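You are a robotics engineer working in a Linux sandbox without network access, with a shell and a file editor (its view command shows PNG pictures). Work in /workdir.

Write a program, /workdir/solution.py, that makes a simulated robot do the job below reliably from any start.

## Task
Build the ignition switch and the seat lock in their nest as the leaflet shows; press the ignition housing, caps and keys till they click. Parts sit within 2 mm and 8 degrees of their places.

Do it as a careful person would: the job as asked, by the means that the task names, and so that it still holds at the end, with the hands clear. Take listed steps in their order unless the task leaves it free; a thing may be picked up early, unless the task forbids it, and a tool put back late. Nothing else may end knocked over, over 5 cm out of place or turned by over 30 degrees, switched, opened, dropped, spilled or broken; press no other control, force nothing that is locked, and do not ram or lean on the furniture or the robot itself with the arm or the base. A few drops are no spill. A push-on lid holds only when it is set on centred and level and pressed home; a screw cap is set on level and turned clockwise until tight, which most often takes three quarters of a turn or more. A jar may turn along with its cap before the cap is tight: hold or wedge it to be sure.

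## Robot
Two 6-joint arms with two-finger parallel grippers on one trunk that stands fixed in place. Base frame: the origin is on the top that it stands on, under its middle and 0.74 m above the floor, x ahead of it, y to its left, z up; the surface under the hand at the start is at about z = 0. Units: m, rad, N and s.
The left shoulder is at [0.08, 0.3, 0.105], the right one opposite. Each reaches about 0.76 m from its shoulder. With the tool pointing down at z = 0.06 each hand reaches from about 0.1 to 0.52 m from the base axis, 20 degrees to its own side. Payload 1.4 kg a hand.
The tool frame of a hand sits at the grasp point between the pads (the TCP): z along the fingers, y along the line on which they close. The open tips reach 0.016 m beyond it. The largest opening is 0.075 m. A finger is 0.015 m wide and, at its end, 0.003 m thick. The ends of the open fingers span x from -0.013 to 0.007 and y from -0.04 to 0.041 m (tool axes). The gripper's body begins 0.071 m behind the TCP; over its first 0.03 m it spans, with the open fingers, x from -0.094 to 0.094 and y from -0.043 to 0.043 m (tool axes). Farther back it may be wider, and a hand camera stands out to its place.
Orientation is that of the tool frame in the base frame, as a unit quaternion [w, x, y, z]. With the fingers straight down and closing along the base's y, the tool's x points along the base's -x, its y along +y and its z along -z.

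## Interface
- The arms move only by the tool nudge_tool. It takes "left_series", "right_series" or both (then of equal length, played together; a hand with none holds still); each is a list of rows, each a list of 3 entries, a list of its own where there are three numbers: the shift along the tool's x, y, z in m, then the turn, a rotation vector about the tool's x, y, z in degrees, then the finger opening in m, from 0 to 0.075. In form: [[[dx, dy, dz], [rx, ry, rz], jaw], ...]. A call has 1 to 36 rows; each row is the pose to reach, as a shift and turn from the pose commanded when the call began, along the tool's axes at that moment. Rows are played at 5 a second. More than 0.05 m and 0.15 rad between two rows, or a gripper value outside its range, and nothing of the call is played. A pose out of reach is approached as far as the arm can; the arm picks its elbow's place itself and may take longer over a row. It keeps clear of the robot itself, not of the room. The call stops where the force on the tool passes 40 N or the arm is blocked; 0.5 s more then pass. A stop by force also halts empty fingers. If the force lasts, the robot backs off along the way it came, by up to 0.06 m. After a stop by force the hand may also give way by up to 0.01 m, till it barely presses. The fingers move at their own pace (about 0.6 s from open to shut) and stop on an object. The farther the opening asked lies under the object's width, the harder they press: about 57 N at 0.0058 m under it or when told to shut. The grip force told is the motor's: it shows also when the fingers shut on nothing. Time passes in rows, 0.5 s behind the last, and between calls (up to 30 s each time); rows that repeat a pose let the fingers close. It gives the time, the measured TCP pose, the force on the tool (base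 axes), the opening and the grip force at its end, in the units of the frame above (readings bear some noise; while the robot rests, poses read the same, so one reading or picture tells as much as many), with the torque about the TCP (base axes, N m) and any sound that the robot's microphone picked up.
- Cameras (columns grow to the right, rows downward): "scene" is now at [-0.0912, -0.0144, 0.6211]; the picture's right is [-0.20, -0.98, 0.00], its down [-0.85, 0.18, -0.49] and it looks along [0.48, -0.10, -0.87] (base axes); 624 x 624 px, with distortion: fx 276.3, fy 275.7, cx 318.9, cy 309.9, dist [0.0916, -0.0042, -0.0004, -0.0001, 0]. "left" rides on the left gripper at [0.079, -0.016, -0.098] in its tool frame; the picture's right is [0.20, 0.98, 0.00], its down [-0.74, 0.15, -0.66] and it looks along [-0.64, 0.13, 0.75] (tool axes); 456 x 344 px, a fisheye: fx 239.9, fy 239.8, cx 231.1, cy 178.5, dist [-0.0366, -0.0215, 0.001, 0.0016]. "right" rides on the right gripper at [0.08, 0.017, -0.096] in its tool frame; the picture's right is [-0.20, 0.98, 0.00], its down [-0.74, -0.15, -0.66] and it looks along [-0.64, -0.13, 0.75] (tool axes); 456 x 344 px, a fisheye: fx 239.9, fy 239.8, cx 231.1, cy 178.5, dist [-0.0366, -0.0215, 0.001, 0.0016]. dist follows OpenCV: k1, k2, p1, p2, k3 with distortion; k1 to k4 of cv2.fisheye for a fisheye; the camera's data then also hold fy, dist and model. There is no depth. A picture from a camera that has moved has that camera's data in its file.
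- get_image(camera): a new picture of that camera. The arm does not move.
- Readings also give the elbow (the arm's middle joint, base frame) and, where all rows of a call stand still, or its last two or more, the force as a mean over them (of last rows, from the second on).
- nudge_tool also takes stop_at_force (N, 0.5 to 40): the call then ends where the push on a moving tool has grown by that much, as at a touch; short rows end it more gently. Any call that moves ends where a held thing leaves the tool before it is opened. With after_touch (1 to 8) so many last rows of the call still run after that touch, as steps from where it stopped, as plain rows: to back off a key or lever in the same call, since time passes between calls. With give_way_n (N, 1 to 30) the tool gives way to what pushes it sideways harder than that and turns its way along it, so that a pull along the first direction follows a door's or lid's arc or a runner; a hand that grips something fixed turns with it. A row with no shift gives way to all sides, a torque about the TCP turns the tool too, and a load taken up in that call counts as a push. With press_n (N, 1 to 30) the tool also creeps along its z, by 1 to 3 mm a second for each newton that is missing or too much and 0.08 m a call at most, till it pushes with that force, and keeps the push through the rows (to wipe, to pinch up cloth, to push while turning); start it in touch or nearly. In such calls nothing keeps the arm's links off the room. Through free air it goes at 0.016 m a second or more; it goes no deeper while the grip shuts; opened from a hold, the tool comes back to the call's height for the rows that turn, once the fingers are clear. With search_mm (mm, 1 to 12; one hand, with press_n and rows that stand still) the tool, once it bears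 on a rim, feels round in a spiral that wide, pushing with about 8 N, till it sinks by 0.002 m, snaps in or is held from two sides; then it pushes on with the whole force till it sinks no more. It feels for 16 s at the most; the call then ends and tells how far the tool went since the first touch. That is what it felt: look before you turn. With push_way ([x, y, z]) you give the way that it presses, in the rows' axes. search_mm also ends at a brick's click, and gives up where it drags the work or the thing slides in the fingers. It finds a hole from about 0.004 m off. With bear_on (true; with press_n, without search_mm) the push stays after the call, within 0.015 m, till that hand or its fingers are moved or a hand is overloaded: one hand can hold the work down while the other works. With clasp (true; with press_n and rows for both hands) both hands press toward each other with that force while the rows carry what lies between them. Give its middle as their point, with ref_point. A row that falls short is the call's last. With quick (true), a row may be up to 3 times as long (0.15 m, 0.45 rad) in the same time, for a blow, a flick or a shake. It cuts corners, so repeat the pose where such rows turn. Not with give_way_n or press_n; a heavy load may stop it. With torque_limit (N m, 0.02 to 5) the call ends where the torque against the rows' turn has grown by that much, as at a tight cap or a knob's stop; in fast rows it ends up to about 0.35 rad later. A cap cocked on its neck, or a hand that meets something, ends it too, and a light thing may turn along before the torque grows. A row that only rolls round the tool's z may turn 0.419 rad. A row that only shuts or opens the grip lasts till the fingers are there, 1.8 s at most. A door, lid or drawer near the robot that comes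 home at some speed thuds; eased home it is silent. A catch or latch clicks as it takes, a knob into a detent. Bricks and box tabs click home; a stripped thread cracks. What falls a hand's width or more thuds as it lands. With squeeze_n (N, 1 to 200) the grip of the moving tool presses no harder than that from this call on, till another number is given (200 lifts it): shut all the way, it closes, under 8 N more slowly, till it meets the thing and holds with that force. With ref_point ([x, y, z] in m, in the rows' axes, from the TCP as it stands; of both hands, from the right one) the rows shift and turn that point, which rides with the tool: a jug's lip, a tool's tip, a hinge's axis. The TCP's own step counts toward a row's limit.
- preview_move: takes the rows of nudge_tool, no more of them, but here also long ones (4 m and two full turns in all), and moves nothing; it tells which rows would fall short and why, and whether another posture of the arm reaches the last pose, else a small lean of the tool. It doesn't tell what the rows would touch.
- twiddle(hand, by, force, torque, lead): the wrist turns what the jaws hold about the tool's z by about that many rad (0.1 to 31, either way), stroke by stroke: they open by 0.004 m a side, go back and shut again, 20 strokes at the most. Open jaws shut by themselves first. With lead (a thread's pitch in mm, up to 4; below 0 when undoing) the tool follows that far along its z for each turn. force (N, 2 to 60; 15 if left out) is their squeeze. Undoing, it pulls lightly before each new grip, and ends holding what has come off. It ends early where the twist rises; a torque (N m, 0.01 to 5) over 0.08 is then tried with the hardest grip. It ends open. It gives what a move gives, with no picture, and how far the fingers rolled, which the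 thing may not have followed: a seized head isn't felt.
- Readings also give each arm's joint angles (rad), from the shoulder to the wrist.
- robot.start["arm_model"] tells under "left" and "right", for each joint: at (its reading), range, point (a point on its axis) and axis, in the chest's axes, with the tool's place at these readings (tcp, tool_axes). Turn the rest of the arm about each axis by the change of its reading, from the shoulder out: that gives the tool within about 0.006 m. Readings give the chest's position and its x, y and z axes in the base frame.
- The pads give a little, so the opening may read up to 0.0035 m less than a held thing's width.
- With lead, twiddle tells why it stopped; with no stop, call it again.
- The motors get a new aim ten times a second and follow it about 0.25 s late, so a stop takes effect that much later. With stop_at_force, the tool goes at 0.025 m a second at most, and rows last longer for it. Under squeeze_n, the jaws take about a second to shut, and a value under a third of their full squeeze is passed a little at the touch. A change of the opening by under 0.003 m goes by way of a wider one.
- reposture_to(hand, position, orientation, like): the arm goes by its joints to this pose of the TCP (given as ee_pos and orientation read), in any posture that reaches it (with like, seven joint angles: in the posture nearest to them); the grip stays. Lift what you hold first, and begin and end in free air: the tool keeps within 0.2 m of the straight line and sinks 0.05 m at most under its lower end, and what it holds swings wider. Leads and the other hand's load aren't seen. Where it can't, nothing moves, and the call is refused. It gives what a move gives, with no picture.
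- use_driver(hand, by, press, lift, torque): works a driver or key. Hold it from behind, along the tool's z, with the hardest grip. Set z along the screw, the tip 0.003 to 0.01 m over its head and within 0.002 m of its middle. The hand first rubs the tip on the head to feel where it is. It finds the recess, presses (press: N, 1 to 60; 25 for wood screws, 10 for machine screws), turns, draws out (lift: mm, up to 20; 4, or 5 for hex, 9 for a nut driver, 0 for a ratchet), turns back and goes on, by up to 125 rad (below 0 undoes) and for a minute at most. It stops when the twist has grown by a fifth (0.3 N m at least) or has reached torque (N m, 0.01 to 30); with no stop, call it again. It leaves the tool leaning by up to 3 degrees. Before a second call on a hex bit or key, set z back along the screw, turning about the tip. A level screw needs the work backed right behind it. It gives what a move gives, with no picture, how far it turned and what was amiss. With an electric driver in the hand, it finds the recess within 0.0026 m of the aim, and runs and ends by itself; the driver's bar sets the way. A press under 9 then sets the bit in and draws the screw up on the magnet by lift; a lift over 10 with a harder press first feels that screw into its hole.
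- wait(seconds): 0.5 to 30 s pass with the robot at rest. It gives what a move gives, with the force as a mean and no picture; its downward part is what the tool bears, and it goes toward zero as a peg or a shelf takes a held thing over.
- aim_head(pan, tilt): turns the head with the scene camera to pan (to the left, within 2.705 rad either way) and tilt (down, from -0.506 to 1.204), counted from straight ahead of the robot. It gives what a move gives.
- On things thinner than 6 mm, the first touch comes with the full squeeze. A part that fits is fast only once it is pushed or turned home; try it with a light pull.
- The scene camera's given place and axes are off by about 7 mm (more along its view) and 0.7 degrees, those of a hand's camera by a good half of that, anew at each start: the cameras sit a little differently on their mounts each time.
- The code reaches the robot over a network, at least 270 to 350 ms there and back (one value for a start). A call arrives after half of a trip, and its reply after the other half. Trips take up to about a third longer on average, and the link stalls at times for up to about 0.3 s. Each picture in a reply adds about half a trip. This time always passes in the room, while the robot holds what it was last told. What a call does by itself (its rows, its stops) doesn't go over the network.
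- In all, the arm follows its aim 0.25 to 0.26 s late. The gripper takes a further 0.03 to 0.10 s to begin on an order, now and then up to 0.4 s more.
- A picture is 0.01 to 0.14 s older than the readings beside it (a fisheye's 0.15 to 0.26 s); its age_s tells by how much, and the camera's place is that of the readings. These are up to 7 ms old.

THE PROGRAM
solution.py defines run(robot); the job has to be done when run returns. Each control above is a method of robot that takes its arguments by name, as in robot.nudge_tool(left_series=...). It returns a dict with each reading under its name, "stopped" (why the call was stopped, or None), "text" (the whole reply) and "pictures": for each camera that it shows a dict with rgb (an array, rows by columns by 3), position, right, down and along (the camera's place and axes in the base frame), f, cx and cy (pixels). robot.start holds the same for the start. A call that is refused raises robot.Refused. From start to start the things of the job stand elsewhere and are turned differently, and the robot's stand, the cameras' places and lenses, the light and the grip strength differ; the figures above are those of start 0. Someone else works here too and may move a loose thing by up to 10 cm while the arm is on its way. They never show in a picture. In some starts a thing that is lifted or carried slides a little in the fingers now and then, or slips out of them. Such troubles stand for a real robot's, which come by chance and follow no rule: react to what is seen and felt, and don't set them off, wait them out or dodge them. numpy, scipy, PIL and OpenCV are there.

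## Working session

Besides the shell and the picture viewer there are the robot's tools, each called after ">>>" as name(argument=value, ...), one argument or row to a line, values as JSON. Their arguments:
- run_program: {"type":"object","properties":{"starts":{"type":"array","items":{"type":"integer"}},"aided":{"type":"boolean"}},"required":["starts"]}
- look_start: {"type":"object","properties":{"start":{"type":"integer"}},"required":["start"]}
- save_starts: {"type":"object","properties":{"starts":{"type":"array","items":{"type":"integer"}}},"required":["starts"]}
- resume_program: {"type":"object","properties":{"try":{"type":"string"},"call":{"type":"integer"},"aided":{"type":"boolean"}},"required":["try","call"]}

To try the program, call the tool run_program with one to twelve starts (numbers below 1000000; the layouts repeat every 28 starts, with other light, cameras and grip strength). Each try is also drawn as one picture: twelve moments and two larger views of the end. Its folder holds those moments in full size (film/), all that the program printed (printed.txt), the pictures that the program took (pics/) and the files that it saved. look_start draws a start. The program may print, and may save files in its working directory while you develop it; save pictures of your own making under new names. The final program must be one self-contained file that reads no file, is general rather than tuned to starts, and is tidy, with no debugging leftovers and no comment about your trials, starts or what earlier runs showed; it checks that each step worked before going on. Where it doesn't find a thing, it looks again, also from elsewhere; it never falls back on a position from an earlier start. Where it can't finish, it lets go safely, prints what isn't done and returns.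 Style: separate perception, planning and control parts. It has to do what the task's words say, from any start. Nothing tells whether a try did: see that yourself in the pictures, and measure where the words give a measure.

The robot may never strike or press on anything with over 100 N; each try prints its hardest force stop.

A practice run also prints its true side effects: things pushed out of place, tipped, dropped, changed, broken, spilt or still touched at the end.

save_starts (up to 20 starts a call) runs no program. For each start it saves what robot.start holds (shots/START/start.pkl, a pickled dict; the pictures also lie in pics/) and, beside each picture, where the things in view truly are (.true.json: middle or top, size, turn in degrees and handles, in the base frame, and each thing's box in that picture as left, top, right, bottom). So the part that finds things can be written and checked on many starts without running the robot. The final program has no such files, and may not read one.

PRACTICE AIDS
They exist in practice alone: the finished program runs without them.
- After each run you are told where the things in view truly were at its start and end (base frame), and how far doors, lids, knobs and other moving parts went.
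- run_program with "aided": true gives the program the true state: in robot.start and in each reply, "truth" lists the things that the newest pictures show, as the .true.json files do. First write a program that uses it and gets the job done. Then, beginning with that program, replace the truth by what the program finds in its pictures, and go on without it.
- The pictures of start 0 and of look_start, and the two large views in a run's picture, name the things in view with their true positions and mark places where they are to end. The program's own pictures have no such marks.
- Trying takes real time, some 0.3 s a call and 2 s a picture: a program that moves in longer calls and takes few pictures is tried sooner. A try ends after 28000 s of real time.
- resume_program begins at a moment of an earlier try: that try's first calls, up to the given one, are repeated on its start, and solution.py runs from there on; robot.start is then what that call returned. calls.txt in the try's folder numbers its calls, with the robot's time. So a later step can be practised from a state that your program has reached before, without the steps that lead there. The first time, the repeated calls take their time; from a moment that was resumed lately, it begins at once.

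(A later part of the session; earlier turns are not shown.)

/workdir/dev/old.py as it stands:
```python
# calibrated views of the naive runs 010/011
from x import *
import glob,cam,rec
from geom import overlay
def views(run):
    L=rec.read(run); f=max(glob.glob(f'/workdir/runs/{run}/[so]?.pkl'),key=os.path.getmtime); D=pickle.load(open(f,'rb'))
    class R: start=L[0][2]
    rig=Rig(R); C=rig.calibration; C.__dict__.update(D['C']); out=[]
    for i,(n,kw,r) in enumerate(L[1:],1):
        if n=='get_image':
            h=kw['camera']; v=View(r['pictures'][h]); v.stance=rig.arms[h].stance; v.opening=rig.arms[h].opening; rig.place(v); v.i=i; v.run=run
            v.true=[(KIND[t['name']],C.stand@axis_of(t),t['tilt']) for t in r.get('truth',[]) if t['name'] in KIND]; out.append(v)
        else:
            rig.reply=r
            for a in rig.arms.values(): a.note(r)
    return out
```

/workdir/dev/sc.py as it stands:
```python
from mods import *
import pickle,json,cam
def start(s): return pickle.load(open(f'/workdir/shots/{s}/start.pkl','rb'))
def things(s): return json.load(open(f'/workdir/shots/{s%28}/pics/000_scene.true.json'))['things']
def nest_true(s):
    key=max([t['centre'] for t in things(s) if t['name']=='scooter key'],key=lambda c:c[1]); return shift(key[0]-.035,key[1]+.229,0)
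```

```bash
cd /workdir; cat src/d_vision.py src/e_kinematics.py
```

```text
# ======================================================================== perception: pictures

def blur(image, sigma):
    return cv2.GaussianBlur(image, (0, 0), sigma).reshape(image.shape)


def sample(image, pixels):
    return cv2.remap(image, pixels.astype(np.float32), None, cv2.INTER_LINEAR)


class View:
    """One picture: its lens, its camera's pose, and its colours as tones against the mat."""

    GLARE = 1.8         # highlights are cut off at this multiple of the mat's colour
    HAND_ROWS = 262     # the gripper's body fills a hand camera's picture below this row

    def __init__(self, picture):
        u, _, vt = np.linalg.svd(np.array([picture["right"], picture["down"], picture["along"]]).T)
        self.pose = frame(u @ vt, picture["position"])
        self.focal = np.array([picture["f"], picture["fy"]])
        self.centre = np.array([picture["cx"], picture["cy"]])
        self.rgb = np.asarray(picture["rgb"], np.float32)
        self.valid = np.ones(self.rgb.shape[:2], np.float32)
        k, angle = picture["dist"], np.linspace(0, 1.15, 600)
        if picture["model"] == "fisheye":
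            radius = angle * np.polyval([k[3], k[2], k[1], k[0], 1], angle ** 2)
            self.valid[self.rgb.max(2) < 3] = 0
            self.valid[self.HAND_ROWS:] = 0
        else:
            angle = angle[angle < 1.0]
            radius = np.tan(angle) * np.polyval([k[4], k[1], k[0], 1], np.tan(angle) ** 2)
        self.lens = angle, radius
        self.fingers = []
        self.mat = self._mat_colour()
        light = np.minimum(self.rgb / self.mat, self.GLARE) ** 2
        self.tones = np.dstack([(light.mean(2) - 1) / 2, light[..., 0] - light[..., 2]]).astype(np.float32)

    def _mat_colour(self):
        colours = self.rgb[::4, ::4][self.valid[::4, ::4] > 0]
        blueness = (colours[:, 2] - colours[:, 0]) / (colours.sum(1) + 60)
        return np.median(colours[blueness > np.percentile(blueness, 95) - 0.03], axis=0)

    @property
    def eye(self):
        return self.pose[:3, 3]

    def pixels(self, points):
        seen = apply(inverse(self.pose), points)
        off_axis = np.hypot(seen[..., 0], seen[..., 1]) + 1e-12
        radius = np.interp(np.arctan2(off_axis, seen[..., 2]), *self.lens, right=3)
        return seen[..., :2] * (radius / off_axis)[..., None] * self.focal + self.centre

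    def rays(self, pixels):
        flat = (pixels - self.centre) / self.focal
        radius = np.hypot(flat[..., 0], flat[..., 1]) + 1e-12
        angle = np.interp(radius, *self.lens[::-1])
        seen = np.concatenate([flat * (np.sin(angle) / radius)[..., None], np.cos(angle)[..., None]], -1)
        return seen @ self.pose[:3, :3].T

    def on_level(self, pixels, height):
        rays = self.rays(pixels)
        return self.eye + rays * (height - self.eye[2]) / np.minimum(rays[..., 2:], -1e-3)

    def size_of(self, body):
        """How many pixels across the body appears."""
        return np.ptp(self.pixels(apply(body.pose, body.shape.corners)), axis=0).max()

    def shows(self, point, border=0):
        u, v = self.pixels(point)
        rows, columns = self.valid.shape
        return border <= u < columns - border and border <= v < rows - border and self.valid[int(v), int(u)] > 0


class Patch:
    """The part of a view round some points, on a grid of the given step."""

    def __init__(self, view, points, margin, step, hiding=(), depth=9):
        pixels = view.pixels(points)
        size = np.array(view.valid.shape[::-1])
        self.low = np.clip(pixels.min(0) - margin, -20, size - 10)
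        self.step, self.view = step, view
        high = np.clip(pixels.max(0) + margin, self.low + 12 * step, size + 20)
        self.grid = np.dstack(np.meshgrid(*(np.arange(a, b, step) for a, b in zip(self.low, high))))
        self.rays = view.rays(self.grid).astype(np.float32)
        self.tones = sample(blur(view.tones, 0.45 * step) if step > 1.2 else view.tones, self.grid)
        valid = sample(view.valid, self.grid) > 0.99
        for body in hiding:
            valid &= body.shape.render(body.pose, view.eye, self.rays)[0] >= depth
        self.valid = cv2.erode(valid.astype(np.float32), np.ones((2 * int(np.ceil(2 / step)) + 1,) * 2))

    def detail(self, image, sigma):
        """The image less its surroundings, judged from the valid pixels alone."""
        valid = self.valid[..., None]
        return (image - blur(image * valid, sigma) / (blur(valid, sigma) + 1e-3)) * valid


Match = namedtuple("Match", "score pose")


def best_match(view, shape, poses, reach, hiding=(), across=28):
    """Slides a rendering of each pose over the view by up to reach pixels; the best one.

    The score is 1 for a perfect likeness.  The pose is moved sideways as seen from the camera.
    """
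    points = np.vstack([apply(pose, shape.corners) for pose in poses])
    step = max(0.8, view.size_of(Body(shape, poses[0])) / across)
    model = Patch(view, points, 5 * step, step)
    model.valid[:] = 1
    slack = int(np.ceil(reach / step))
    seen = Patch(view, points, (5 + slack) * step, step, hiding)
    actual = seen.detail(blur(seen.tones, 0.6), 4)
    if any(a < m for a, m in zip(actual.shape, model.tones.shape)):
        return Match(-1, poses[0])
    power = (actual ** 2).sum(2)
    best = Match(-1, poses[0])
    for pose in poses:
        _, face, tones = shape.render(pose, view.eye, model.rays)
        support = cv2.dilate((face >= 0).astype(np.float32), np.ones((5, 5)))
        expected = model.detail(blur(tones, np.hypot(0.6, 0.8 / step)), 4) * support[..., None]
        energy = (expected ** 2).sum(2)
        shared, found, visible = (cv2.matchTemplate(a, b, cv2.TM_CCORR)
                                  for a, b in ((actual, expected), (power, support), (seen.valid, energy)))
        score = 2 * shared / (found + visible + 0.2 * (energy.sum() - visible) + 1e-6)
        _, top, _, where = cv2.minMaxLoc(score)
        if top > best.score:
            middle = apply(pose, shape.middle)
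            ray = view.rays(view.pixels(middle) + seen.low - model.low + np.array(where) * step)
            moved = view.eye + ray * np.linalg.norm(middle - view.eye) - middle
            best = Match(top, frame(origin=moved) @ pose)
    return best


Fit = namedtuple("Fit", "pose information likeness visible")


class Fitter:
    """Fits a shape's pose to a patch, in front of known bodies; each face's tone may differ from its paint."""

    SHARPNESS = 0.8         # blur of the lens, in pixels
    SURROUND = 3.0          # tones are compared with their surroundings over so many grid steps
    PAINT_SPREAD = 0.2
    SHEEN = 0.4             # how much a tone may vary across its face, against the paint's spread
    NOISE = 0.02
    CORRELATION = 12        # so many neighbouring pixels count as one reading

    def __init__(self, patch, backdrop=()):
        self.patch = patch
        self.sigma = np.hypot(0.6, self.SHARPNESS / patch.step)
        self.actual = patch.detail(blur(patch.tones, 0.6), self.SURROUND)
        along_u, along_v = np.gradient(patch.rays, axis=1), np.gradient(patch.rays, axis=0)
        area = (np.cross(along_u, along_v) * patch.rays).sum(2, keepdims=True) + 1e-12
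        self.dual = np.cross(along_v, patch.rays) / area, np.cross(patch.rays, along_u) / area
        size = patch.valid.shape
        self.far_depth, self.far_face = np.full(size, 9, np.float32), np.full(size, -1)
        self.far_tones = np.zeros((*size, 2), np.float32)
        for number, body in enumerate(backdrop, 1):
            depth, face, tones = body.shape.render(body.pose, patch.view.eye, patch.rays)
            nearer = depth < self.far_depth
            self.far_depth[nearer], self.far_tones[nearer] = depth[nearer], tones[nearer]
            self.far_face[nearer] = face[nearer] + 200 * number

    def _layers(self, face):
        """For each face that matters its mask, and for the larger ones two ramps across it."""
        counts = np.bincount(face[self.used] + 1, minlength=2)[1:]
        self.faces = np.argsort(-counts)[:min(30, max(1, (counts >= 3).sum()))]
        masks = (face[..., None] == self.faces).astype(np.float32)
        layers, large = [masks], masks[..., :max(1, min(12, (counts >= 30).sum()))]
        for ramp in np.indices(face.shape, np.float32)[..., None]:
            area = large.sum((0, 1)) + 1e-6
            ramp = (ramp - (ramp * large).sum((0, 1)) / area) * large
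            layers.append(ramp * self.SHEEN / np.sqrt((ramp ** 2).sum((0, 1)) / area + 1))
        return np.dstack(layers)

    def explain(self, shape, pose):
        """Renders the shape and chooses the faces' tones; keeps what the pose step needs."""
        patch = self.patch
        depth, face, tones = shape.render(pose, patch.view.eye, patch.rays)
        self.body = (face >= 0) & (depth < self.far_depth + 0.3 * MM)
        self.depth = np.where(self.body, depth, 9).astype(np.float32)
        self.used = cv2.dilate(self.body.astype(np.float32), np.ones((5, 5))) * patch.valid > 0
        tones = np.where(self.body[..., None], tones, self.far_tones)
        layers = blur(np.dstack([tones, self._layers(np.where(self.body, face, self.far_face))]), self.sigma)
        detail = patch.detail(layers, self.SURROUND)[self.used]
        actual, self.basis = self.actual[self.used], detail[:, 2:]
        stiffness = np.eye(self.basis.shape[1]) * self.CORRELATION * (self.NOISE / self.PAINT_SPREAD) ** 2
        self.weight = np.ones(len(actual), np.float32)
        for _ in range(2):
            self.inverse = np.linalg.inv((self.basis.T * self.weight) @ self.basis + stiffness)
            self.repaint = self.inverse @ ((self.basis.T * self.weight) @ (actual - detail[:, :2]))
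            self.residual = actual - detail[:, :2] - self.basis @ self.repaint
            error = (self.residual ** 2).sum(1)
            self.noise = np.median(np.append(error, 0)) + self.NOISE ** 2 / 4
            self.weight = 1 / (1 + error / (9 * self.noise))
        self.image = (layers[..., :2] + layers[..., 2:] @ self.repaint).astype(np.float32)
        behind = self.far_tones + (self.far_face[..., None] == self.faces) @ self.repaint[:len(self.faces)]
        self.behind = blur(behind.astype(np.float32), self.sigma)
        self.likeness = 1 - error.sum() / ((actual ** 2).sum() + 1e-6)

    def slopes(self, pose):
        """How the used pixels change with a twist of the pose in its own axes."""
        patch = self.patch
        depth = cv2.erode(self.depth, np.ones((5, 5)))[..., None]
        free = 1 - blur(self.body.astype(np.float32), self.sigma)[..., None]
        pull = sum((np.gradient(self.image, axis=axis) - free * np.gradient(self.behind, axis=axis))[..., None]
                   * (dual / depth)[:, :, None] for axis, dual in zip((1, 0), self.dual)) @ pose[:3, :3]
        points = apply(inverse(pose), patch.view.eye + patch.rays * np.minimum(depth, 1))
        slopes = -np.concatenate([pull, np.cross(points[:, :, None], pull)], -1)
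        slopes = slopes.reshape(*depth.shape[:2], 12).astype(np.float32)
        return patch.detail(slopes, self.SURROUND)[self.used].reshape(-1, 2, 6)

    def normal_equations(self, slopes):
        matrix, vector = 0, 0
        for channel in range(2):
            weighted = slopes[:, channel].T.astype(float) * self.weight
            coupling = weighted @ self.basis
            matrix += weighted @ slopes[:, channel] - coupling @ self.inverse @ coupling.T
            vector += weighted @ self.residual[:, channel]
        scale = 1 / (self.noise * self.CORRELATION)
        return matrix * scale, vector * scale


def fit_pose(view, shape, pose, spread, hiding=(), backdrop=(), start=None, across=(30, 70), rounds=4):
    """Refines a pose that is known to within spread (six numbers, or a covariance, in its own axes)."""
    prior = np.linalg.inv(spread if np.ndim(spread) == 2 else np.diag(np.square(spread)))
    found = pose if start is None else start
    for size in across:
        step = max(0.6, view.size_of(Body(shape, found)) / size)
        fitter = Fitter(Patch(view, apply(found, shape.corners), 7 * step, step, hiding), backdrop)
        for _ in range(rounds):
            fitter.explain(shape, found)
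            matrix, vector = fitter.normal_equations(fitter.slopes(found))
            change = np.linalg.solve(matrix + prior, vector - prior @ untwist(inverse(pose) @ found))
            found = found @ twist(change)
            if change @ (matrix + prior) @ change < 0.5:
                break
    visible = (fitter.body * fitter.patch.valid).sum() / (fitter.body.sum() + 1)
    return Fit(found, matrix, fitter.likeness, visible)


# ======================================================================== perception: the arms' true poses

def read_pose(reply, hand):
    w, x, y, z = reply[f"{hand}_orientation"]
    return frame(Rotation.from_quat([x, y, z, w]).as_matrix(), reply[f"{hand}_ee_pos"])


class Chain:
    """An arm's kinematics as the robot reckons them, in the base frame."""

    # Rough masses of the links (kg), each taken to lie midway to the next joint.
    MASSES = np.array([0.1, 1.4, 1.0, 0.45, 0.4, 0.8])

    def __init__(self, start, hand):
        model = start["arm_model"][hand]
        chest = frame(np.array(start["chest axes"]).T, start["chest position"])
        self.hand = hand
        self.real = [i for i, axis in enumerate(model["axis"]) if any(axis)]
        self.rest = np.array(model["at"])[self.real]
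        self.low, self.high = np.array(model["range"])[self.real].T
        self.axes = unit(np.array(model["axis"])[self.real]) @ chest[:3, :3].T
        self.points = apply(chest, np.array(model["point"])[self.real])
        self.tool = chest @ frame(rotation(rotvec(np.array(model["tool_axes"]).T)), model["tcp"])

    def forward(self, joints):
        """The tool's pose, and the joints' places and axes."""
        axes, origin = np.eye(3), np.zeros(3)
        places, directions = np.empty((6, 3)), np.empty((6, 3))
        for i, (axis, point, angle) in enumerate(zip(self.axes, self.points, joints - self.rest)):
            places[i], directions[i] = axes @ point + origin, axes @ axis
            axes = axes @ rotation(axis * angle)
            origin = places[i] - axes @ point
        return frame(axes, origin) @ self.tool, places, directions

    def pose(self, joints):
        return self.forward(joints)[0]

    def jacobian(self, joints):
        """The tool's pose, and its speed and spin for each joint."""
        pose, places, directions = self.forward(joints)
        return pose, np.vstack([np.cross(directions, pose[:3, 3] - places).T, directions.T])

    def solve(self, poses):
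        """The joint angles, elbow up, for one pose or many; NaN out of reach.  Limits are not looked at."""
        swivel, pitch, _, _, sideways, roll = self.axes
        foot, shoulder, elbow, wrist, pivot, hand = self.points
        centre = hand + roll * (roll @ (pivot - hand))
        motion = poses @ inverse(self.tool)
        goal, goal_roll, goal_side = (motion[..., :3, :3] @ v for v in (centre, roll, sideways))
        goal = goal + motion[..., :3, 3] - foot
        first = angle_about(swivel, centre - foot, goal)
        goal, goal_roll, goal_side = (rotated(v, swivel, -first) for v in (goal, goal_roll, goal_side))
        total = angle_about(pitch, np.cross(pitch, roll), np.cross(pitch, goal_roll))
        span = goal + foot - shoulder - rotated(centre - wrist, pitch, total)
        upper, lower = elbow - shoulder, wrist - elbow
        a, b = np.linalg.norm(upper), np.linalg.norm(lower)
        cosine = ((span ** 2).sum(-1) - a * a - b * b) / (2 * a * b)
        third = np.arccos(np.where(np.abs(cosine) <= 1, cosine, np.nan)) - angle_about(pitch, upper, lower)
        second = angle_about(pitch, upper + rotated(lower, pitch, third), span)
        fifth = angle_about(sideways, roll, rotated(goal_roll, pitch, -total))
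        sixth = angle_about(roll, sideways, rotated(rotated(goal_side, pitch, -total), sideways, -fifth))
        middle = (self.low + self.high) / 2
        return middle + wrap(self.rest + np.stack([first, second, third, total - second - third, fifth, sixth], -1) - middle)

    def read(self, reply):
        """The joint angles, sharpened by the finer reading of the tool's place."""
        joints = np.array(reply[f"{self.hand}_joint angles"])[self.real]
        pose, jacobian = self.jacobian(joints)
        lever = jacobian[:3]
        miss = np.array(reply[f"{self.hand}_ee_pos"]) - pose[:3, 3]
        return joints + lever.T @ np.linalg.solve(lever @ lever.T + 0.06 * np.eye(3), miss)

    def hulls(self, joints):
        """Convex pieces that enclose the arm and its open hand."""
        pose, (foot, shoulder, elbow, wrist, _, hand), _ = self.forward(joints)
        links = [rod(foot, shoulder, 0.06), rod(shoulder, elbow, 0.055), rod(elbow, wrist, 0.085), rod(wrist, hand, 0.06)]
        return links + hulls_of([Body(SHAPES["gripper"], pose), Body(finger_shape(WIDE_OPEN), pose)])

    def load(self, joints):
        """The torque of the arm's own weight on each joint."""
        pose, places, directions = self.forward(joints)
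        middles = (places + np.vstack([places[1:], pose[:3, 3]])) / 2
        weights = -9.81 * self.MASSES[:, None] * Z
        return np.array([directions[i] @ np.cross(middles[i:] - places[i], weights[i:]).sum(0) for i in range(6)])


# Joint readings, and the side (-1 to 1) on which each joint's play was last taken up.
Stance = namedtuple("Stance", "hand joints sides")
Sighting = namedtuple("Sighting", "stance load landmark seen weight")


class Calibration:
    """Learns from the hand cameras where the tools truly are in the world.

    The unknowns are the robot's pose in the world, each arm's errors, and the poses of
    the things sighted on the table.  All sightings are adjusted together.
    """

    # name: (expected values, their spreads)
    ARM_ERRORS = {
        "foot": (np.zeros(6), np.repeat([3 * MM, 0.009], 3)),
        "offset": (np.zeros(6), np.array([0.012, 0.012, 0.012, 0.04, 0.04, 0.04])),
        "sag": (np.array([0, 0, 0, 7, 7, 0]) * 1e-3, np.array([1, 1, 1, 4, 4, 1]) * 1e-3),
        "play": (np.array([-2.3, -0.2, 0, -0.35, -1, -0.7]) * 1e-3, np.array([1, 0.3, 0.3, 1, 1, 1]) * 1e-3),
        "gain": (np.zeros(6), np.full(6, 0.006)),
        "mount": (np.zeros(6), np.repeat([4 * MM, 0.004], 3)),
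    }
    STAND_SPREAD = np.array([20 * MM, 20 * MM, 6 * MM, 0.006, 0.006, 0.02])
    JITTER = np.repeat([0.2 * MM, 0.001], 3)     # what the model leaves unexplained in a tool's pose
    MID_JOINTS = np.array([0.8, 0.5, 1.3, 1.2, 1.57, 0])

    def __init__(self, chains, mounts, stand):
        self.chains, self.mounts, self.stand = chains, mounts, stand
        blocks = [(np.zeros(6), self.STAND_SPREAD)] + list(self.ARM_ERRORS.values()) * 2
        self.expected, self.spread = (np.concatenate(column) for column in zip(*blocks))
        self.values = self.expected.copy()
        self.covariance = np.diag(self.spread ** 2)
        size = 6 * len(self.ARM_ERRORS)
        self.slots = {hand: slice(6 + i * size, 6 + (i + 1) * size) for i, hand in enumerate(HANDS)}
        self.landmarks = []
        self.sightings = []

    def errors(self, hand):
        return dict(zip(self.ARM_ERRORS, self.values[self.slots[hand]].reshape(-1, 6)))

    def footing(self, hand):
        """The pose of the base frame in the world, as it holds for this arm."""
        foot = frame(origin=self.chains[hand].points[0])
        return twist(self.values[:6]) @ self.stand @ foot @ twist(self.errors(hand)["foot"]) @ inverse(foot)

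    def joint_errors(self, stance, load=None):
        errors = self.errors(stance.hand)
        load = self.chains[stance.hand].load(stance.joints) if load is None else load
        return (errors["offset"] + errors["sag"] * load + errors["play"] * stance.sides
                + errors["gain"] * (stance.joints - self.MID_JOINTS))

    def tool(self, stance):
        return self.footing(stance.hand) @ self.chains[stance.hand].pose(stance.joints + self.joint_errors(stance))

    def mount(self, hand):
        return twist(self.errors(hand)["mount"]) @ self.mounts[hand]

    def joints_for(self, poses, stance):
        """The readings at which the tool truly has these poses, its joints' play lying as in the stance."""
        true = self.chains[stance.hand].solve(inverse(self.footing(stance.hand)) @ poses)
        if true.ndim == 1 and np.isfinite(true).all():
            stance = stance._replace(joints=true - self.joint_errors(stance))
        return true - self.joint_errors(stance)

    def add_landmark(self, pose, spread):
        """A thing that stands still on the table; its number."""
        self.landmarks.append((pose, slice(len(self.values), len(self.values) + 6)))
        self.values, self.expected = np.append(self.values, np.zeros(6)), np.append(self.expected, np.zeros(6))
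        self.spread = np.append(self.spread, spread)
        self.covariance = np.pad(self.covariance, (0, 6))
        self.covariance[-6:, -6:] = np.diag(np.square(spread))
        return len(self.landmarks) - 1

    def landmark(self, number):
        pose, slot = self.landmarks[number]
        return twist_about(pose, self.values[slot])

    def _predict(self, stance, load, landmark):
        """A thing's pose as the camera should see it (the fingers' for no landmark), with its slopes."""
        hand, slopes = stance.hand, np.zeros((6, len(self.values)))
        if landmark is None:
            slopes[:, self.slots[hand]][:, -6:] = -np.eye(6)
            return inverse(self.mount(hand)), slopes, np.zeros((6, 6))
        chain, footing, thing = self.chains[hand], self.footing(hand), self.landmark(landmark)
        tool, places, directions = chain.forward(stance.joints + self.joint_errors(stance, load))
        back = inverse(thing) @ footing
        screws = adjoint(back) @ np.vstack([np.cross(places, directions).T, directions.T])
        by_tool = adjoint(back @ tool)
        slopes[:, :6] = -adjoint(inverse(thing))
        slopes[:, self.slots[hand]] = -np.hstack([
            adjoint(back @ frame(origin=chain.points[0])), screws, screws * load, screws * stance.sides,
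            screws * (stance.joints - self.MID_JOINTS), by_tool])
        slopes[:, self.landmarks[landmark][1]] = adjoint(frame(thing[:3, :3].T))
        return inverse(back @ tool @ self.mount(hand)), slopes, by_tool * self.JITTER ** 2 @ by_tool.T

    def doubt(self, stance, landmark):
        """The covariance of a thing's pose, in its own axes, as seen from this stance."""
        _, slopes, jitter = self._predict(stance, self.chains[stance.hand].load(stance.joints), landmark)
        return slopes @ self.covariance @ slopes.T + jitter

    def add_sighting(self, stance, landmark, seen, covariance):
        """Takes in a thing's pose in the camera's frame, with the covariance in the thing's own axes."""
        load = self.chains[stance.hand].load(stance.joints)
        weight = np.linalg.inv(covariance + self._predict(stance, load, landmark)[2])
        self.sightings.append(Sighting(stance, load, landmark, seen, weight))
        for _ in range(6):
            if self._adjust() < 1:
                break

    def _adjust(self):
        matrix = np.diag(self.spread ** -2)
        vector = (self.expected - self.values) / self.spread ** 2
        for sighting in self.sightings:
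            predicted, slopes, _ = self._predict(sighting.stance, sighting.load, sighting.landmark)
            miss = untwist(inverse(predicted) @ sighting.seen)
            pull = slopes.T @ sighting.weight
            if sighting is not self.sightings[-1]:
                pull /= 1 + max(0, miss @ sighting.weight @ miss - 12) / 12
            matrix += pull @ slopes
            vector += pull @ miss
        self.covariance = np.linalg.inv(matrix)
        step = self.covariance @ vector
        self.values += step
        return step @ vector
```

```bash
cd /workdir; cat src/f_survey.py src/g_control.py; cat solution.py; cat dev/mods.py
```

```text
# ======================================================================== perception: the table from above

class Grid:
    """Square cells on the table round a middle; rows run along x."""

    HALF = np.array([0.5, 0.8])

    def __init__(self, cell, middle=(0, 0)):
        self.cell, self.low = cell, np.array(middle) - self.HALF
        self.size = tuple(np.round(2 * self.HALF / cell).astype(int))

    def place(self, cells):
        return self.low + np.asarray(cells) * self.cell

    def fill(self, image, points, value):
        """Paints the convex outline of some points into an image of the grid."""
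        cells = np.clip((points[:, :2] - self.low) / self.cell, -2e4, 2e4)[:, ::-1]
        cv2.fillConvexPoly(image, cv2.convexHull(np.round(cells * 8).astype(np.int32)), value, shift=3)

    def disc(self, radius):
        return cv2.getStructuringElement(cv2.MORPH_ELLIPSE, (2 * round(radius / self.cell) + 1,) * 2)

    def peaks(self, image, apart, least):
        """The places of the image's peaks, the highest first."""
        cells = np.argwhere((image >= cv2.dilate(image, self.disc(apart))) & (image > least))
        return list(self.place(cells[np.argsort(-image[tuple(cells.T)])]))


class Overview(Grid):
    """A view laid out on a level: its brightness, and its hue (0 for the blue mat, more for warmer things)."""

    def __init__(self, view, hiding, level=0.0, middle=(0, 0)):
        super().__init__(2.5 * MM, middle)
        self.view, self.level = view, level
        self.points = np.dstack([self.place(np.moveaxis(np.indices(self.size), 0, 2)), np.full(self.size, level)])
        pixels = view.pixels(self.points)
        light = np.log(sample(blur(view.rgb, 0.6), pixels) + 8) - np.log(view.mat + 8).astype(np.float32)
        self.brightness, self.hue = light.mean(2), light[..., 0] - light[..., 2]
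        self.seen = sample(view.valid, pixels) > 0.99
        self.seen &= ~self.behind(hiding)

    def behind(self, hulls):
        """The cells that the convex pieces cover in the view."""
        eye, covered = self.view.eye, np.zeros(self.size, np.uint8)
        for hull in hulls:
            if hull[:, 2].min() < eye[2]:
                drop = np.maximum(eye[2] - hull[:, 2:], 0.01)
                self.fill(covered, eye + (hull - eye) * (eye[2] - self.level) / drop, 1)
        return covered > 0

    def mat_edges(self):
        """The least and the most x and y of the mat."""
        mat = cv2.morphologyEx((self.seen & (self.hue < 0.07)).astype(np.uint8), cv2.MORPH_OPEN, self.disc(10 * MM))
        _, labels, sizes, _ = cv2.connectedComponentsWithStats(mat)
        mat = np.isin(labels, 1 + np.flatnonzero(sizes[1:, cv2.CC_STAT_AREA] * self.cell ** 2 > 0.01))
        spans = [np.flatnonzero(mat.sum(axis) * self.cell > 0.04)[[0, -1]] for axis in (1, 0)]
        return self.place(np.transpose(spans))

    def crop(self, edges):
        self.seen &= ((self.points[..., :2] > edges[0]) & (self.points[..., :2] < edges[1])).all(2)
        return self

    def cartons(self):
        """Convex pieces that enclose the brown things."""
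        count, labels, sizes, _ = cv2.connectedComponentsWithStats((self.seen & (self.hue > 0.55)).astype(np.uint8))
        hulls = []
        for label in range(1, count):
            if sizes[label, cv2.CC_STAT_AREA] * self.cell ** 2 > 0.001:
                outline = self.place(cv2.convexHull(np.argwhere(labels == label))[:, 0])
                hulls.append(np.vstack([np.insert(outline, 2, z, axis=1) for z in (0, 0.1)]))
        return hulls

    def leaflet(self):
        """The best match for the straight edge on which the white leaflet stands."""
        white = (np.clip((self.hue - 0.15) / 0.08, -1, 1) * self.seen).astype(np.float32)
        offsets = np.dstack(np.mgrid[-110:111, -110:111]) * self.cell
        best = Match(-1, None)
        for yaw in np.arange(-30, 31, 1.5) * DEG:
            ahead, aside = np.moveaxis(offsets @ rotation(Z * yaw)[:2, :2], 2, 0)
            inside = (ahead > 0) & (np.abs(aside) < 0.21)
            kernel = (np.abs(ahead) < 0.025) * (np.abs(aside) < 0.25) * np.where(inside, 1, -1).astype(np.float32)
            _, top, _, where = cv2.minMaxLoc(cv2.filter2D(white, -1, kernel / np.abs(kernel).sum(), borderType=0))
            if top > best.score:
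                best = Match(top, shift(*self.place(where[::-1])) @ turn(Z, yaw))
        return best

    def fixture(self, name, known):
        """The best match for a fixture among the cream-coloured things."""
        free = self.seen & ~self.behind(known)
        cream = blur((free & (self.hue > 0.27) & (self.hue < 0.55)).astype(np.float32), 15 * MM / self.cell)
        matches = [best_match(self.view, SHAPES[name], [shift(*spot) @ turn(Z, yaw * DEG) for yaw in range(-30, 31, 10)],
                              reach=20, across=40) for spot in self.peaks(cream, 60 * MM, 0.25)[:8]]
        return max(matches, key=lambda match: match.score, default=Match(-1, None))

    def odd_spots(self, known):
        """Where something small stands out from the mat, apart from the known things."""
        free = cv2.erode((self.seen & ~self.behind(known)).astype(np.float32), self.disc(7.5 * MM))
        detail = 0
        for image in (self.brightness, 1.5 * self.hue):
            detail += (image - blur(image * free, 4) / (blur(free, 4) + 1e-3)) ** 2
        self.energy = np.sqrt(blur(detail * free, 2.5))
        return self.peaks(self.energy, 25 * MM, 0.03)


# ======================================================================== control

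class Arm:
    """Moves one tool to poses in the world, making up for the friction in its joints."""

    BAND = np.array([4.5, 11, 11, 8, 7, 7.5]) * 1e-3    # how far a joint trails its aim
    PLAY = 0.003                                        # the turn that takes up a joint's play
    ROW = (35 * MM, 0.12)                               # the longest step between two rows

    def __init__(self, rig, chain):
        self.rig, self.chain, self.hand = rig, chain, chain.hand
        self.stance = Stance(self.hand, chain.read(rig.reply), np.zeros(6))
        self.commanded = read_pose(rig.reply, self.hand)
        self.trim = np.zeros(6)
        self.jaw = min(self.opening, 75 * MM)

    @property
    def pose(self):
        return self.rig.calibration.tool(self.stance)

    @property
    def opening(self):
        return max(0.0, self.rig.reply[f"{self.hand}_opening"])

    @property
    def force(self):
        return np.array(self.rig.reply[f"{self.hand}_force"])

    def note(self, reply):
        joints = self.chain.read(reply)
        sides = np.clip(self.stance.sides + (joints - self.stance.joints) / self.PLAY, -1, 1)
        self.stance = Stance(self.hand, joints, sides)

    def joints_for(self, pose):
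        joints = self.rig.calibration.joints_for(pose, self.stance)
        if not np.isfinite(joints).all():
            raise Trouble(f"the {self.hand} arm cannot reach its aim")
        return joints

    def play(self, aims, jaw=None, **options):
        """Sends the tool through poses of the base frame; the last reply."""
        self.jaw = self.jaw if jaw is None else jaw
        aims = [pose for a, b in zip([self.commanded] + aims, aims) for pose in between(a, b, 45 * MM, 0.14)]
        for first in range(0, len(aims), 36):
            batch = aims[first:first + 36]
            steps = [untwist(inverse(self.commanded) @ aim) for aim in batch]
            rows = [[list(step[:3]), list(step[3:] / DEG), self.jaw] for step in steps]
            reply = self.rig.call("nudge_tool", **{f"{self.hand}_series": rows}, **options)
            self.commanded = batch[-1]
            if reply["stopped"] or any("out of reach" in name for name in reply):
                self.commanded, self.trim = read_pose(reply, self.hand), np.zeros(6)
                break
        return reply

    def follow(self, path, jaw=None, **options):
        """Goes through rows of joint angles, each joint's aim running ahead by its friction."""
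        aim = self.chain.solve(self.commanded)
        aim = np.where(np.isfinite(aim), aim, self.stance.joints) - self.trim
        last, sides, aims = self.stance.joints.copy(), self.stance.sides.copy(), []
        for joints in path:
            moving = np.abs(joints - last) > 0.0015
            aim = np.where(moving, joints + np.sign(joints - last) * self.BAND, aim)
            sides = np.where(moving, np.clip(sides + (joints - last) / self.PLAY, -1, 1), sides)
            last = np.where(moving, joints, last)
            aims.append(self.chain.pose(np.clip(aim + self.trim, self.chain.low, self.chain.high)))
        reply = self.play(aims, jaw, **options)
        if not reply["stopped"]:
            self.stance = self.stance._replace(sides=sides)
        return reply

    def swing_path(self, goal, start=None):
        """Rows from the start to the goal, straight in the joints."""
        start = self.stance.joints if start is None else start
        poses = [self.chain.pose(joints) for joints in np.linspace(start, goal, 9)]
        steps = np.array([untwist(inverse(a) @ b) for a, b in zip(poses, poses[1:])])
        lengths = np.linalg.norm(steps.reshape(-1, 2, 3), axis=2).max(0) * 8
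        return list(np.linspace(start, goal, int((lengths / self.ROW).max()) + 2)[1:])

    def line_path(self, pose, step):
        """Rows along the straight line to a pose."""
        return [self.joints_for(stop) for stop in between(self.pose, pose, step, self.ROW[1])]

    def swing(self, goal, jaw=None):
        return self.follow(self.swing_path(goal) + [goal], jaw)

    def line(self, pose, step=20 * MM, jaw=None, **options):
        path = self.line_path(pose, step)
        return self.follow(path + path[-1:], jaw, **options)

    def rise(self, height, step=20 * MM, **options):
        return self.line(shift(z=height) @ self.pose, step, **options)

    def settle(self, pose, point=np.zeros(3), tolerance=0.4 * MM, tries=5):
        """Comes down to a pose from just above it, until a point of the tool is where it should be."""
        for _ in range(tries):
            goal = self.joints_for(pose)
            back = self.joints_for(shift(z=8 * MM) @ pose) - goal
            back[[0, 4, 5]] = 0
            back = np.where(back < 0, -1, 1) * np.maximum(np.abs(back), 0.008)
            reply = self.follow(self.swing_path(goal + back) + [goal + back * share for share in (1, 0.5, 0, 0)])
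            if reply["stopped"]:
                break
            self.trim += 0.5 * np.clip(goal - self.stance.joints, -0.02, 0.02)
            miss = apply(self.pose, point) - apply(pose, point)
            askew = np.linalg.norm(rotvec(self.pose[:3, :3].T @ pose[:3, :3]))
            print("   settle", (miss / MM).round(2), ((goal - self.stance.joints) * 1000).round(1), (self.trim * 1000).round(1))
            if np.linalg.norm(miss * (1, 1, 0.5)) < tolerance and askew < 20 * tolerance:
                break
        return reply

    def relax(self):
        """Takes the aim back to where the tool is, so that it no longer presses."""
        reply = self.rig.reply
        self.commanded, self.trim = read_pose(reply, self.hand), np.zeros(6)
        return self.rig.call("reposture_to", hand=self.hand, position=list(reply[f"{self.hand}_ee_pos"]),
                             orientation=list(reply[f"{self.hand}_orientation"]),
                             like=list(reply[f"{self.hand}_joint angles"]))

    def set_jaw(self, opening, **options):
        return self.play([self.commanded] * 2, opening, **options)


class Trouble(Exception):
    """A step did not go as it should."""


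class Rig:
    """The robot: its latest readings, its arms and its cameras."""

    def __init__(self, robot):
        self.robot, self.reply = robot, robot.start
        chains = {hand: Chain(robot.start, hand) for hand in HANDS}
        mounts = {hand: inverse(read_pose(robot.start, hand)) @ View(robot.start["pictures"][hand]).pose for hand in HANDS}
        self.calibration = Calibration(chains, mounts, np.eye(4))
        self.arms = {hand: Arm(self, chains[hand]) for hand in HANDS}

    def call(self, name, **arguments):
        self.reply = getattr(self.robot, name)(**arguments)
        for arm in self.arms.values():
            arm.note(self.reply)
        return self.reply

    def look(self, arm):
        view = View(self.robot.get_image(camera=arm.hand)["pictures"][arm.hand])
        view.stance, view.opening = arm.stance, arm.opening
        return self.place(view)

    def place(self, view):
        """Gives a hand camera's view the pose that the calibration now holds for it."""
        view.tool = self.calibration.tool(view.stance)
        view.pose = view.tool @ self.calibration.mount(view.stance.hand)
        view.fingers = [Body(finger_shape(view.opening), view.tool)]
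        return view
import sys; sys.path.insert(0,'/workdir/dev')
from x import *
def run(robot):
    robot,rig,parts=setup(robot)
    L,R=rig.arms['left'],rig.arms['right']
    park(L); calibrate(rig,R); park(R); calibrate(rig,L); done=[]
    for i,(kind,home,rim) in enumerate(STEPS):
        save_state(rig,'s%d.pkl'%i,parts=parts)
        opts=[(choose(rig,kind,p,home),j) for j,(k,p) in enumerate(parts) if k==kind]; opts=[o for o in opts if o[0]]
        if not opts: print('no plan',kind); return
        (c,arm,g,h),j=min(opts,key=lambda o:o[0][0]); pose=parts.pop(j)[1]; print('==',kind,arm.hand,c)
        r=pick(rig,arm,kind,pose,g)
        if not isinstance(r,tuple):
            c,arm,g,h=choose(rig,kind,r,home); r=pick(rig,arm,kind,r,g)
        v,held=r; held=over(rig,arm,kind,held,h,rim,done); print(' over',where(arm,held,h)); save_state(rig,'o%d.pkl'%i,parts=parts,held=held,h=h,hand=arm.hand)
        r=press(arm,held,h,2,press_n=12,search_mm=4)
        check(rig,arm,kind,h)
        if kind not in('barrel',): r=press(arm,held,h,15,press_n=25); check(rig,arm,kind,h)
        r=arm.relax(); print(' relax',where(arm,held,h),arm.force,r['clock']); arm.set_jaw((WID[kind]+12)*MM); print(' open',where(arm,held,h),arm.force); arm.rise(.045,12*MM); check(rig,arm,kind,h)
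        done.append(Body(SHAPES[kind],h))
# loads src modules into one namespace
import glob,os
def text(upto='z'): return ''.join(open(f).read() for f in sorted(glob.glob('/workdir/src/*.py')) if os.path.basename(f)[0]<=upto)
for _f in sorted(glob.glob('/workdir/src/*.py')): exec(compile(open(_f).read(),_f,'exec'))
np.set_printoptions(precision=2,suppress=True,linewidth=190)
cv2.setNumThreads(1)
```

```bash
cd /workdir; cat dev/x.py; cat dev/rec.py; cat dev/s3.py
```

```text
# experiment helpers
from mods import *
from rec import Rec
import pickle,json
KIND={'contact block':'contact block','ignition housing':'ignition housing','seat lock housing':'seat housing','greased barrel':'barrel','black face cap':'black cap','silver face cap':'silver cap','scooter key':'key'}
U=np.repeat([MM,DEG],3)
DOWN=turn(Y,np.pi)
def axis_of(t):
    k=KIND[t['name']]; T=shift(*t['centre'][:2],t['foot_top_z'][0])@turn(Z,(t['yaw']+90)*DEG)
    return T@shift(x={'contact block':4.5*MM,'seat housing':-3*MM}.get(k,0))
def down(p,az,lean=0,tip=0): return frame(origin=p)@turn(Z,az)@turn(Y,-lean)@turn(X,tip)@DOWN
GUESS=np.array([0,.5,1.3,1.2,1.57,0])
def reach(arm,pose,margin=.03):
    q=arm.rig.calibration.joints_for(pose,arm.stance)
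    if not np.isfinite(q).all() or (q<arm.chain.low+margin).any() or (q>arm.chain.high-margin).any() or q[2]<.42: return None
    return q
def radial(arm,p): return heading(p-apply(arm.rig.calibration.footing(arm.hand),arm.chain.points[0]))
def sight_fingers(rig,view):
    C=rig.calibration; h=view.stance.hand; m=C.mount(h); view.pose=m; keep=view.valid.copy(); view.valid[215:]=0
    sh=finger_shape(view.opening); first=not any(s.landmark is None and s.stance.hand==h for s in C.sightings)
    st=best_match(view,sh,[np.eye(4)],15,across=80).pose if first else None
    f=fit_pose(view,sh,np.eye(4),[.004]*3+[.005]*3,start=st,across=(60,130,260)); view.valid=keep
    cov=np.linalg.inv(f.information+np.diag(np.full(6,1e3)))*4+np.diag(np.square([.3*MM]*3+[.2*DEG]*3))
    print(' fingers like %.2f'%f.likeness,untwist(f.pose)/U,np.sqrt(np.diag(cov))/U)
    if f.likeness>.45: C.add_sighting(view.stance,None,inverse(m)@f.pose,cov)
    rig.place(view)
def sight_nest(rig,view,hide=(),shape=None):
    C=rig.calibration; sh=shape or SHAPES['nest']; d=C.doubt(view.stance,0); sd=np.sqrt(np.diag(d)); hide=view.fingers+list(hide); st=None
    if sd[:3].max()>1.5*MM: st=best_match(view,sh,[turn(Z,a*DEG) for a in(-4,0,4)],45,hide,across=50).pose
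    f=fit_pose(view,sh,np.eye(4),d*9+np.diag(np.square([1*MM]*3+[.01]*3)),hide,start=st,across=(40,80,160) if st is not None else (80,160))
    cov=np.linalg.inv(f.information+np.diag(np.full(6,1e2)))*4+np.diag(np.square([.05*MM]*3+[.03*DEG]*3))
    print(' nest like %.2f'%f.likeness,untwist(f.pose)/U,'doubt',sd/U,'sd',np.sqrt(np.diag(cov))/U)
    if f.likeness>.6: C.add_sighting(view.stance,0,inverse(view.pose)@f.pose,cov)
    rig.place(view)
def lifted(arm,pose,top):
    hi=pose.copy(); hi[2,3]=max(top,pose[2,3]); r=radial(arm,pose[:3,3])
    for lean in range(0,40,4):
        q=reach(arm,frame(rotation(np.array([np.sin(r),-np.cos(r),0])*lean*DEG)@hi[:3,:3],hi[:3,3]),.02)
        if q is not None: return q
def travel(arm,pose,jaw=None,top=.11):
    q=reach(arm,pose,0); p=arm.pose; path=[arm.stance.joints]
    if flat_distance(p,pose)>.03:
        for w in (lifted(arm,p,top),lifted(arm,pose,top)):
            if w is not None: path+=arm.swing_path(w,path[-1])
    return arm.follow(path[1:]+arm.swing_path(q,path[-1])+[q],jaw)
def park(arm):
    s=1 if arm.hand=='left' else -1; travel(arm,arm.rig.calibration.stand@down([.2,.36*s,.12],20*DEG*s))
def calibrate(rig,arm):
    c=np.array([0,0,0.]); r=radial(arm,c)
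    for i,(az,z,lean,tip,jaw) in enumerate([(0,.11,8,0,.075),(40,.085,0,5,.045),(-40,.085,0,-5,.02),(0,.07,-5,0,.075),(0,.09,20,0,.06)]):
        for back in np.arange(0,.15,.01):
            p=down(np.array([0,0,z])+(.02-back)*np.array([np.cos(r),np.sin(r),0]),r+az*DEG,lean*DEG,tip*DEG)
            if reach(arm,p) is not None: break
        travel(arm,p,jaw); v=rig.look(arm)
        if jaw>.07: sight_fingers(rig,v)
        sight_nest(rig,v)
def setup(robot):
    robot=Rec(robot); rig=Rig(robot); T=robot.truth
    key=max([t['centre'] for t in T if t['name']=='scooter key'],key=lambda c:c[1]); C=rig.calibration; C.stand=inverse(shift(key[0]-.035,key[1]+.229,0)); C.add_landmark(np.eye(4),[1e-6]*6)
    parts=[(KIND[t['name']],C.stand@axis_of(t)) for t in T if t['name'] in KIND]
    return robot,rig,parts
def save_state(rig,f,**k):
    C=rig.calibration; pickle.dump(dict(C={a:b for a,b in C.__dict__.items() if a not in('chains','sightings')},S=[(tuple(s.stance),)+tuple(s)[1:] for s in C.sightings],
        arms={h:(tuple(a.stance),a.commanded,a.trim,a.jaw) for h,a in rig.arms.items()},start={k:v for k,v in rig.robot.start.items()},n=rig.robot.n,**k),open(f,'wb')); print('STATE',f,'call',rig.robot.n)
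def load_state(robot,f):
    D=pickle.load(open(f,'rb')); now=robot.start; robot=Rec(robot); robot.start=D['start']; rig=Rig(robot); C=rig.calibration; C.__dict__.update(D['C'])
    C.sightings=[Sighting(Stance(*s[0]),*s[1:]) for s in D['S']]
    if 'clock' in now: rig.reply=now
    for h,(st,c,t,j) in D['arms'].items(): a=rig.arms[h]; a.stance=Stance(*st); a.commanded=c; a.trim=t; a.jaw=j
    robot.n=D['n']; return robot,rig,D

import builtins,sys
_dbg=None
def print(*a,**k):
    global _dbg
    if _dbg is None: _dbg=open('dbg.txt','w') if '/runs/' in os.getcwd() else sys.stdout
    builtins.print(*a,file=_dbg,flush=True)
import mods,rec; mods.print=print; rec.print=print
TIP={'contact block':7.5,'ignition housing':9.5,'seat housing':14.5,'barrel':25,'black cap':5,'silver cap':5,'key':36}
WID={'contact block':39,'ignition housing':28,'seat housing':22,'barrel':15,'black cap':28,'silver cap':24,'key':6}
SYM={'contact block':1,'ignition housing':2,'seat housing':1,'barrel':2,'black cap':24,'silver cap':24,'key':2}
I,S=32*MM,-42*MM
STEPS=[('contact block',shift(0,I,6.8*MM),12),('ignition housing',shift(0,I,20.8*MM),31),('seat housing',shift(0,S,6.8*MM),12),('barrel',shift(0,I,21*MM),49.8),('barrel',shift(0,S,7*MM),35.8),
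  ('black cap',shift(0,I,42.3*MM),55),('silver cap',shift(0,S,29*MM),41),('key',shift(0,I,29*MM),58),('key',shift(0,S,15*MM),44)]
def grasps(kind):
    azs=(90,270) if kind=='contact block' else (0,180) if kind=='key' else range(0,360,15)
    for lean in(0,10,20):
        for az in azs: yield lean,shift(x=-4.5*MM if kind=='contact block' else 0,z=TIP[kind]*MM)@down([0,0,0],az*DEG,lean*DEG)@shift(x=-1*MM,z=-16*MM)
def choose(rig,kind,pose,home):
    best=None
    for arm in rig.arms.values():
        for lean,g in grasps(kind):
            if best and best[0]<lean*.1: continue
            q=reach(arm,pose@g,.06)
            if q is None or reach(arm,shift(z=.05)@pose@g) is None: continue
            for k in range(SYM[kind]):
                h=home@turn(Z,2*np.pi*k/SYM[kind]); p=reach(arm,h@g,.1)
                if p is None or reach(arm,shift(z=.05)@h@g) is None: continue
                c=lean*.1+.2*(q[5]**2+p[5]**2)+max(0,.9-p[2])+max(0,.7-q[2])
                if best is None or c<best[0]: best=(c,arm,g,h)
    return best
def truth_of(rig,kind,near,stand0):
    c=[stand0@axis_of(t) for t in rig.robot.truth if KIND.get(t['name'])==kind]; tl=[t['tilt'] for t in rig.robot.truth if KIND.get(t['name'])==kind]
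    if not c: return None
    i=np.argmin([flat_distance(T,near) for T in c]); return c[i],tl[i]
def locate(rig,view,kind,pose):
    sh=SHAPES[kind]; m=best_match(view,sh,[pose],16,view.fingers); c=apply(m.pose,sh.middle)-view.eye; p=frame(origin=c*(pose[2,3]-m.pose[2,3])/c[2])@m.pose
    f=fit_pose(view,sh,p,[.004,.004,.001,.01,.01,1e-4 if 'cap' in kind else .05],view.fingers,across=(40,80))
    print(' locate',kind,'score %.2f like %.2f'%(m.score,f.likeness),untwist(inverse(pose)@f.pose)/U); return f.pose
def in_hand(rig,view,kind,held,spread=(2.5,.6,2,.7,2,6),back=()):
    A=adjoint(frame(held[:3,:3].T)); cov=A*(np.array(spread)*U)**2@A.T
    if 'cap' in kind: cov[5]=cov[:,5]=0; cov[5,5]=1e-8
    # turn about the grip rather than about the foot
    B=adjoint(shift(z=(TIP[kind]+4)*MM)); cov=B@cov@B.T
    f=fit_pose(view,SHAPES[kind],view.tool@held,cov,view.fingers,back,across=(40,80)); new=inverse(view.tool)@f.pose
    print(' in hand like %.2f'%f.likeness,(adjoint(frame(held[:3,:3]))@untwist(inverse(held)@new))/U,'sd',np.sqrt(np.diag(np.linalg.inv(f.information+np.linalg.inv(cov))))/U); return new
def pick(rig,arm,kind,pose,g,squeeze=200):
    other=[a for a in rig.arms.values() if a is not arm][0]
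    if np.linalg.norm(other.pose[:2,3]-apply(rig.calibration.stand,np.array([.2,.36*(1 if other.hand=='left' else -1),0]))[:2])>.05: park(other)
    jaw=(WID[kind]+18)*MM
    travel(arm,shift(z=.045)@pose@g,jaw); v=rig.look(arm)
    t=truth_of(rig,kind,pose,rig.calibration.stand)
    if t is not None and flat_distance(t[0],pose)>.01:
        print(' MOVED'); return t[0]
    pose=locate(rig,v,kind,pose) if kind!='key' else pose
    pose=frame(rotation(Z*heading(pose[:3,0])),pose[:3,3])
    arm.settle(shift(z=(SHAPES[kind].high[2]-TIP[kind]*MM+.004))@pose@g,tolerance=1.2*MM,tries=2); arm.line(pose@g,8*MM)
    print(' at grasp',untwist(inverse(pose@g)@arm.pose)/U)
    held=inverse(arm.pose)@pose; arm.set_jaw(0,squeeze_n=squeeze); print(' grip',arm.opening,rig.reply[arm.hand+'_grasp_force'])
    c=apply(held,np.array([-4.5*MM if kind=='contact block' else 0,0,TIP[kind]*MM])); held=shift(y=-c[1])@held
    arm.rise(.035,12*MM); v=rig.look(arm); return v,in_hand(rig,v,kind,held)
def over(rig,arm,kind,held,home,rim,done):
    at=lambda gap:shift(z=(rim+gap)*MM-home[2,3])@home@inverse(held)
    travel(arm,at(14),top=.125); v=rig.look(arm)
    sight_nest(rig,v,[Body(SHAPES[kind],v.tool@held)]+done); held=in_hand(rig,v,kind,held,(.7,.3,.7,.5,1,2),[Body(SHAPES['nest'],np.eye(4))]+done)
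    arm.settle(at(2.5),held[:3,3],.6*MM,4); return held
def where(arm,held,home): return untwist(inverse(home)@arm.pose@held)/U
def press(arm,held,home,n=1,**k):
    r=arm.play([arm.commanded]*n,push_way=list(arm.commanded[:3,:3].T@arm.rig.calibration.footing(arm.hand)[:3,:3].T@-Z),**k); print(' press',k,where(arm,held,home),'F',arm.force,'t',r['clock']); return r
def check(rig,arm,kind,home):
    v=rig.look(arm); t=truth_of(rig,kind,home,rig.calibration.stand)
    print(' TRUTH',kind,None if t is None else (untwist(inverse(home)@t[0])/U,t[1])); return v
# logging wrapper round the robot (dev only)
import pickle,time,builtins,numpy as np
class Rec:
    def __init__(s,robot):
        s.r=robot; s.start=robot.start; s.Refused=robot.Refused; s.log=[]; s.truth=robot.start.get('truth'); s.n=0; s.npic=0; s.f=open('log.pk','wb'); s.dump('start',{},robot.start)
    def dump(s,name,kw,r):
        pickle.dump((name,kw,dict(r)),s.f); s.f.flush()
    def __getattr__(s,name):
        f=getattr(s.r,name)
        def g(**kw):
            r=f(**kw); s.n+=1; s.dump(name,kw,r)
            if r.get('truth'): s.truth=r['truth']
            known=('stopped','text','clock','pictures','truth','chest','head pan','taken','_ee_pos','_orientation','_force','_wrist_torque','_opening','_joint angles','_elbow','_mean force','joints allow','stops so far')
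            extra={k:v for k,v in r.items() if not any(w in k for w in known)}
            if r['stopped'] or extra: print('  [%d %.0fs]'%(s.n,r.get('clock',0)),r['stopped'] or '',extra or '')
            return r
        return g
def read(run):
    out=[]
    with open(f'/workdir/runs/{run}/log.pk','rb') as f:
        while True:
            try: out.append(pickle.load(f))
            except Exception: return out
from old import *
import sc,collections
KINDS6={'contact block':12,'ignition housing':6,'seat housing':12,'barrel':1,'black cap':1,'silver cap':1}
def level(v,sh,p,z=0): c=apply(p,sh.middle)-v.eye; return frame(origin=c*(z-p[2,3])/c[2])@p
rng=np.random.default_rng(0); R=[]
for run in sorted(os.path.basename(r) for r in glob.glob('/workdir/runs/01[01]*')):
    seen={}; s=int(run.split('start')[1]); L=[t for t in sc.things(s) if t['name']=='leaflet'][0]
    fix=[Body(SHAPES['nest'],np.eye(4)),Body(SHAPES['full key holder'],shift(.035,-.251)),Body(SHAPES['barrel stand'],shift(.077,.256)),Body(Shape([block(LABEL,0,14,97,212,x=90)]),inverse(sc.nest_true(s))@shift(*L['centre'][:2])@turn(Z,(L['yaw']+90)*DEG)@shift(x=-.09))]
    for v in views(run):
        for k,T,t in v.true:
            d=np.linalg.norm(T[:3,3]-v.eye); key=(k,round(T[0,3],2))
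            if k=='key' or t or T[2,3]>.002 or not .15<d<.33 or not v.shows(T[:3,3]+[0,0,.02],50) or seen.get(key,0)>=3: continue
            if Patch(v,apply(T,SHAPES[k].corners),0,1,v.fingers).valid.mean()<.9: continue
            seen[key]=seen.get(key,0)+1; p0=shift(*(T[:2,3]+rng.normal(0,.006,2))); out={}; hide=v.fingers+fix+[Body(SHAPES[a],b) for a,b,_ in v.true if b is not T and a!='key']
            for n,c in KINDS6.items():
                sh=SHAPES[n]; m=best_match(v,sh,[p0@turn(Z,i*np.pi/6) for i in range(c)],.022*240/d,hide)
                f=fit_pose(v,sh,level(v,sh,m.pose),[.004,.004,.002,.01,.01,1e-4 if 'cap' in n else .3],hide,across=(30,60))
                m2=best_match(v,sh,[f.pose],1.5,hide,across=v.size_of(Body(sh,f.pose))/max(.8,240*MM/d))
                out[n]=[m.score,f.likeness,m2.score,0,f.visible,f.pose]
            step=max(.7,MM*240/d); F=Fitter(Patch(v,np.vstack([apply(o[-1],SHAPES[n].corners) for n,o in out.items()]),7*step,step,hide)); tot=(F.actual**2).sum()
            for n,o in out.items(): F.explain(SHAPES[n],o[-1]); o[3]=((F.actual[F.used]**2).sum()-(F.residual**2).sum()-(F.repaint**2).sum()*F.CORRELATION*(F.NOISE/F.PAINT_SPREAD)**2)/tot
            R.append((run,v.i,k,d,T,out,overlay(v,SHAPES[k],out[k][-1],150,True,pad=14)))
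pickle.dump(R,open('/tmp/cls.pkl','wb'))
for name,w in dict(like=(0,1,0,0),gain=(0,0,0,1),lg=(0,.5,0,.5),lm=(0,.5,.5,0),all=(0,.4,.2,.4),all2=(0,.5,.2,.3)).items():
    c=collections.Counter(); mar=[]; f=lambda o:np.dot(o[:4],w)
    for run,i,k,d,T,out,_ in R:
        b=max(out,key=lambda n:f(out[n])); mar.append(f(out[k])-max(f(out[n]) for n in out if n!=k))
        if b!=k: c[k[:6],b[:6]]+=1
    builtins.print(name,dict(c),np.percentile(mar,[0,2,10,50]).round(2),np.percentile([f(r[5][r[2]]) for r in R],[0,2,10,50]).round(2))
o=np.argsort(mar)[:12]; cam.sheet([R[i][-1] for i in o],12,labels=['%s %.2f v%.1f'%(R[i][2][:4],mar[i],R[i][5][R[i][2]][4]) for i in o])
```

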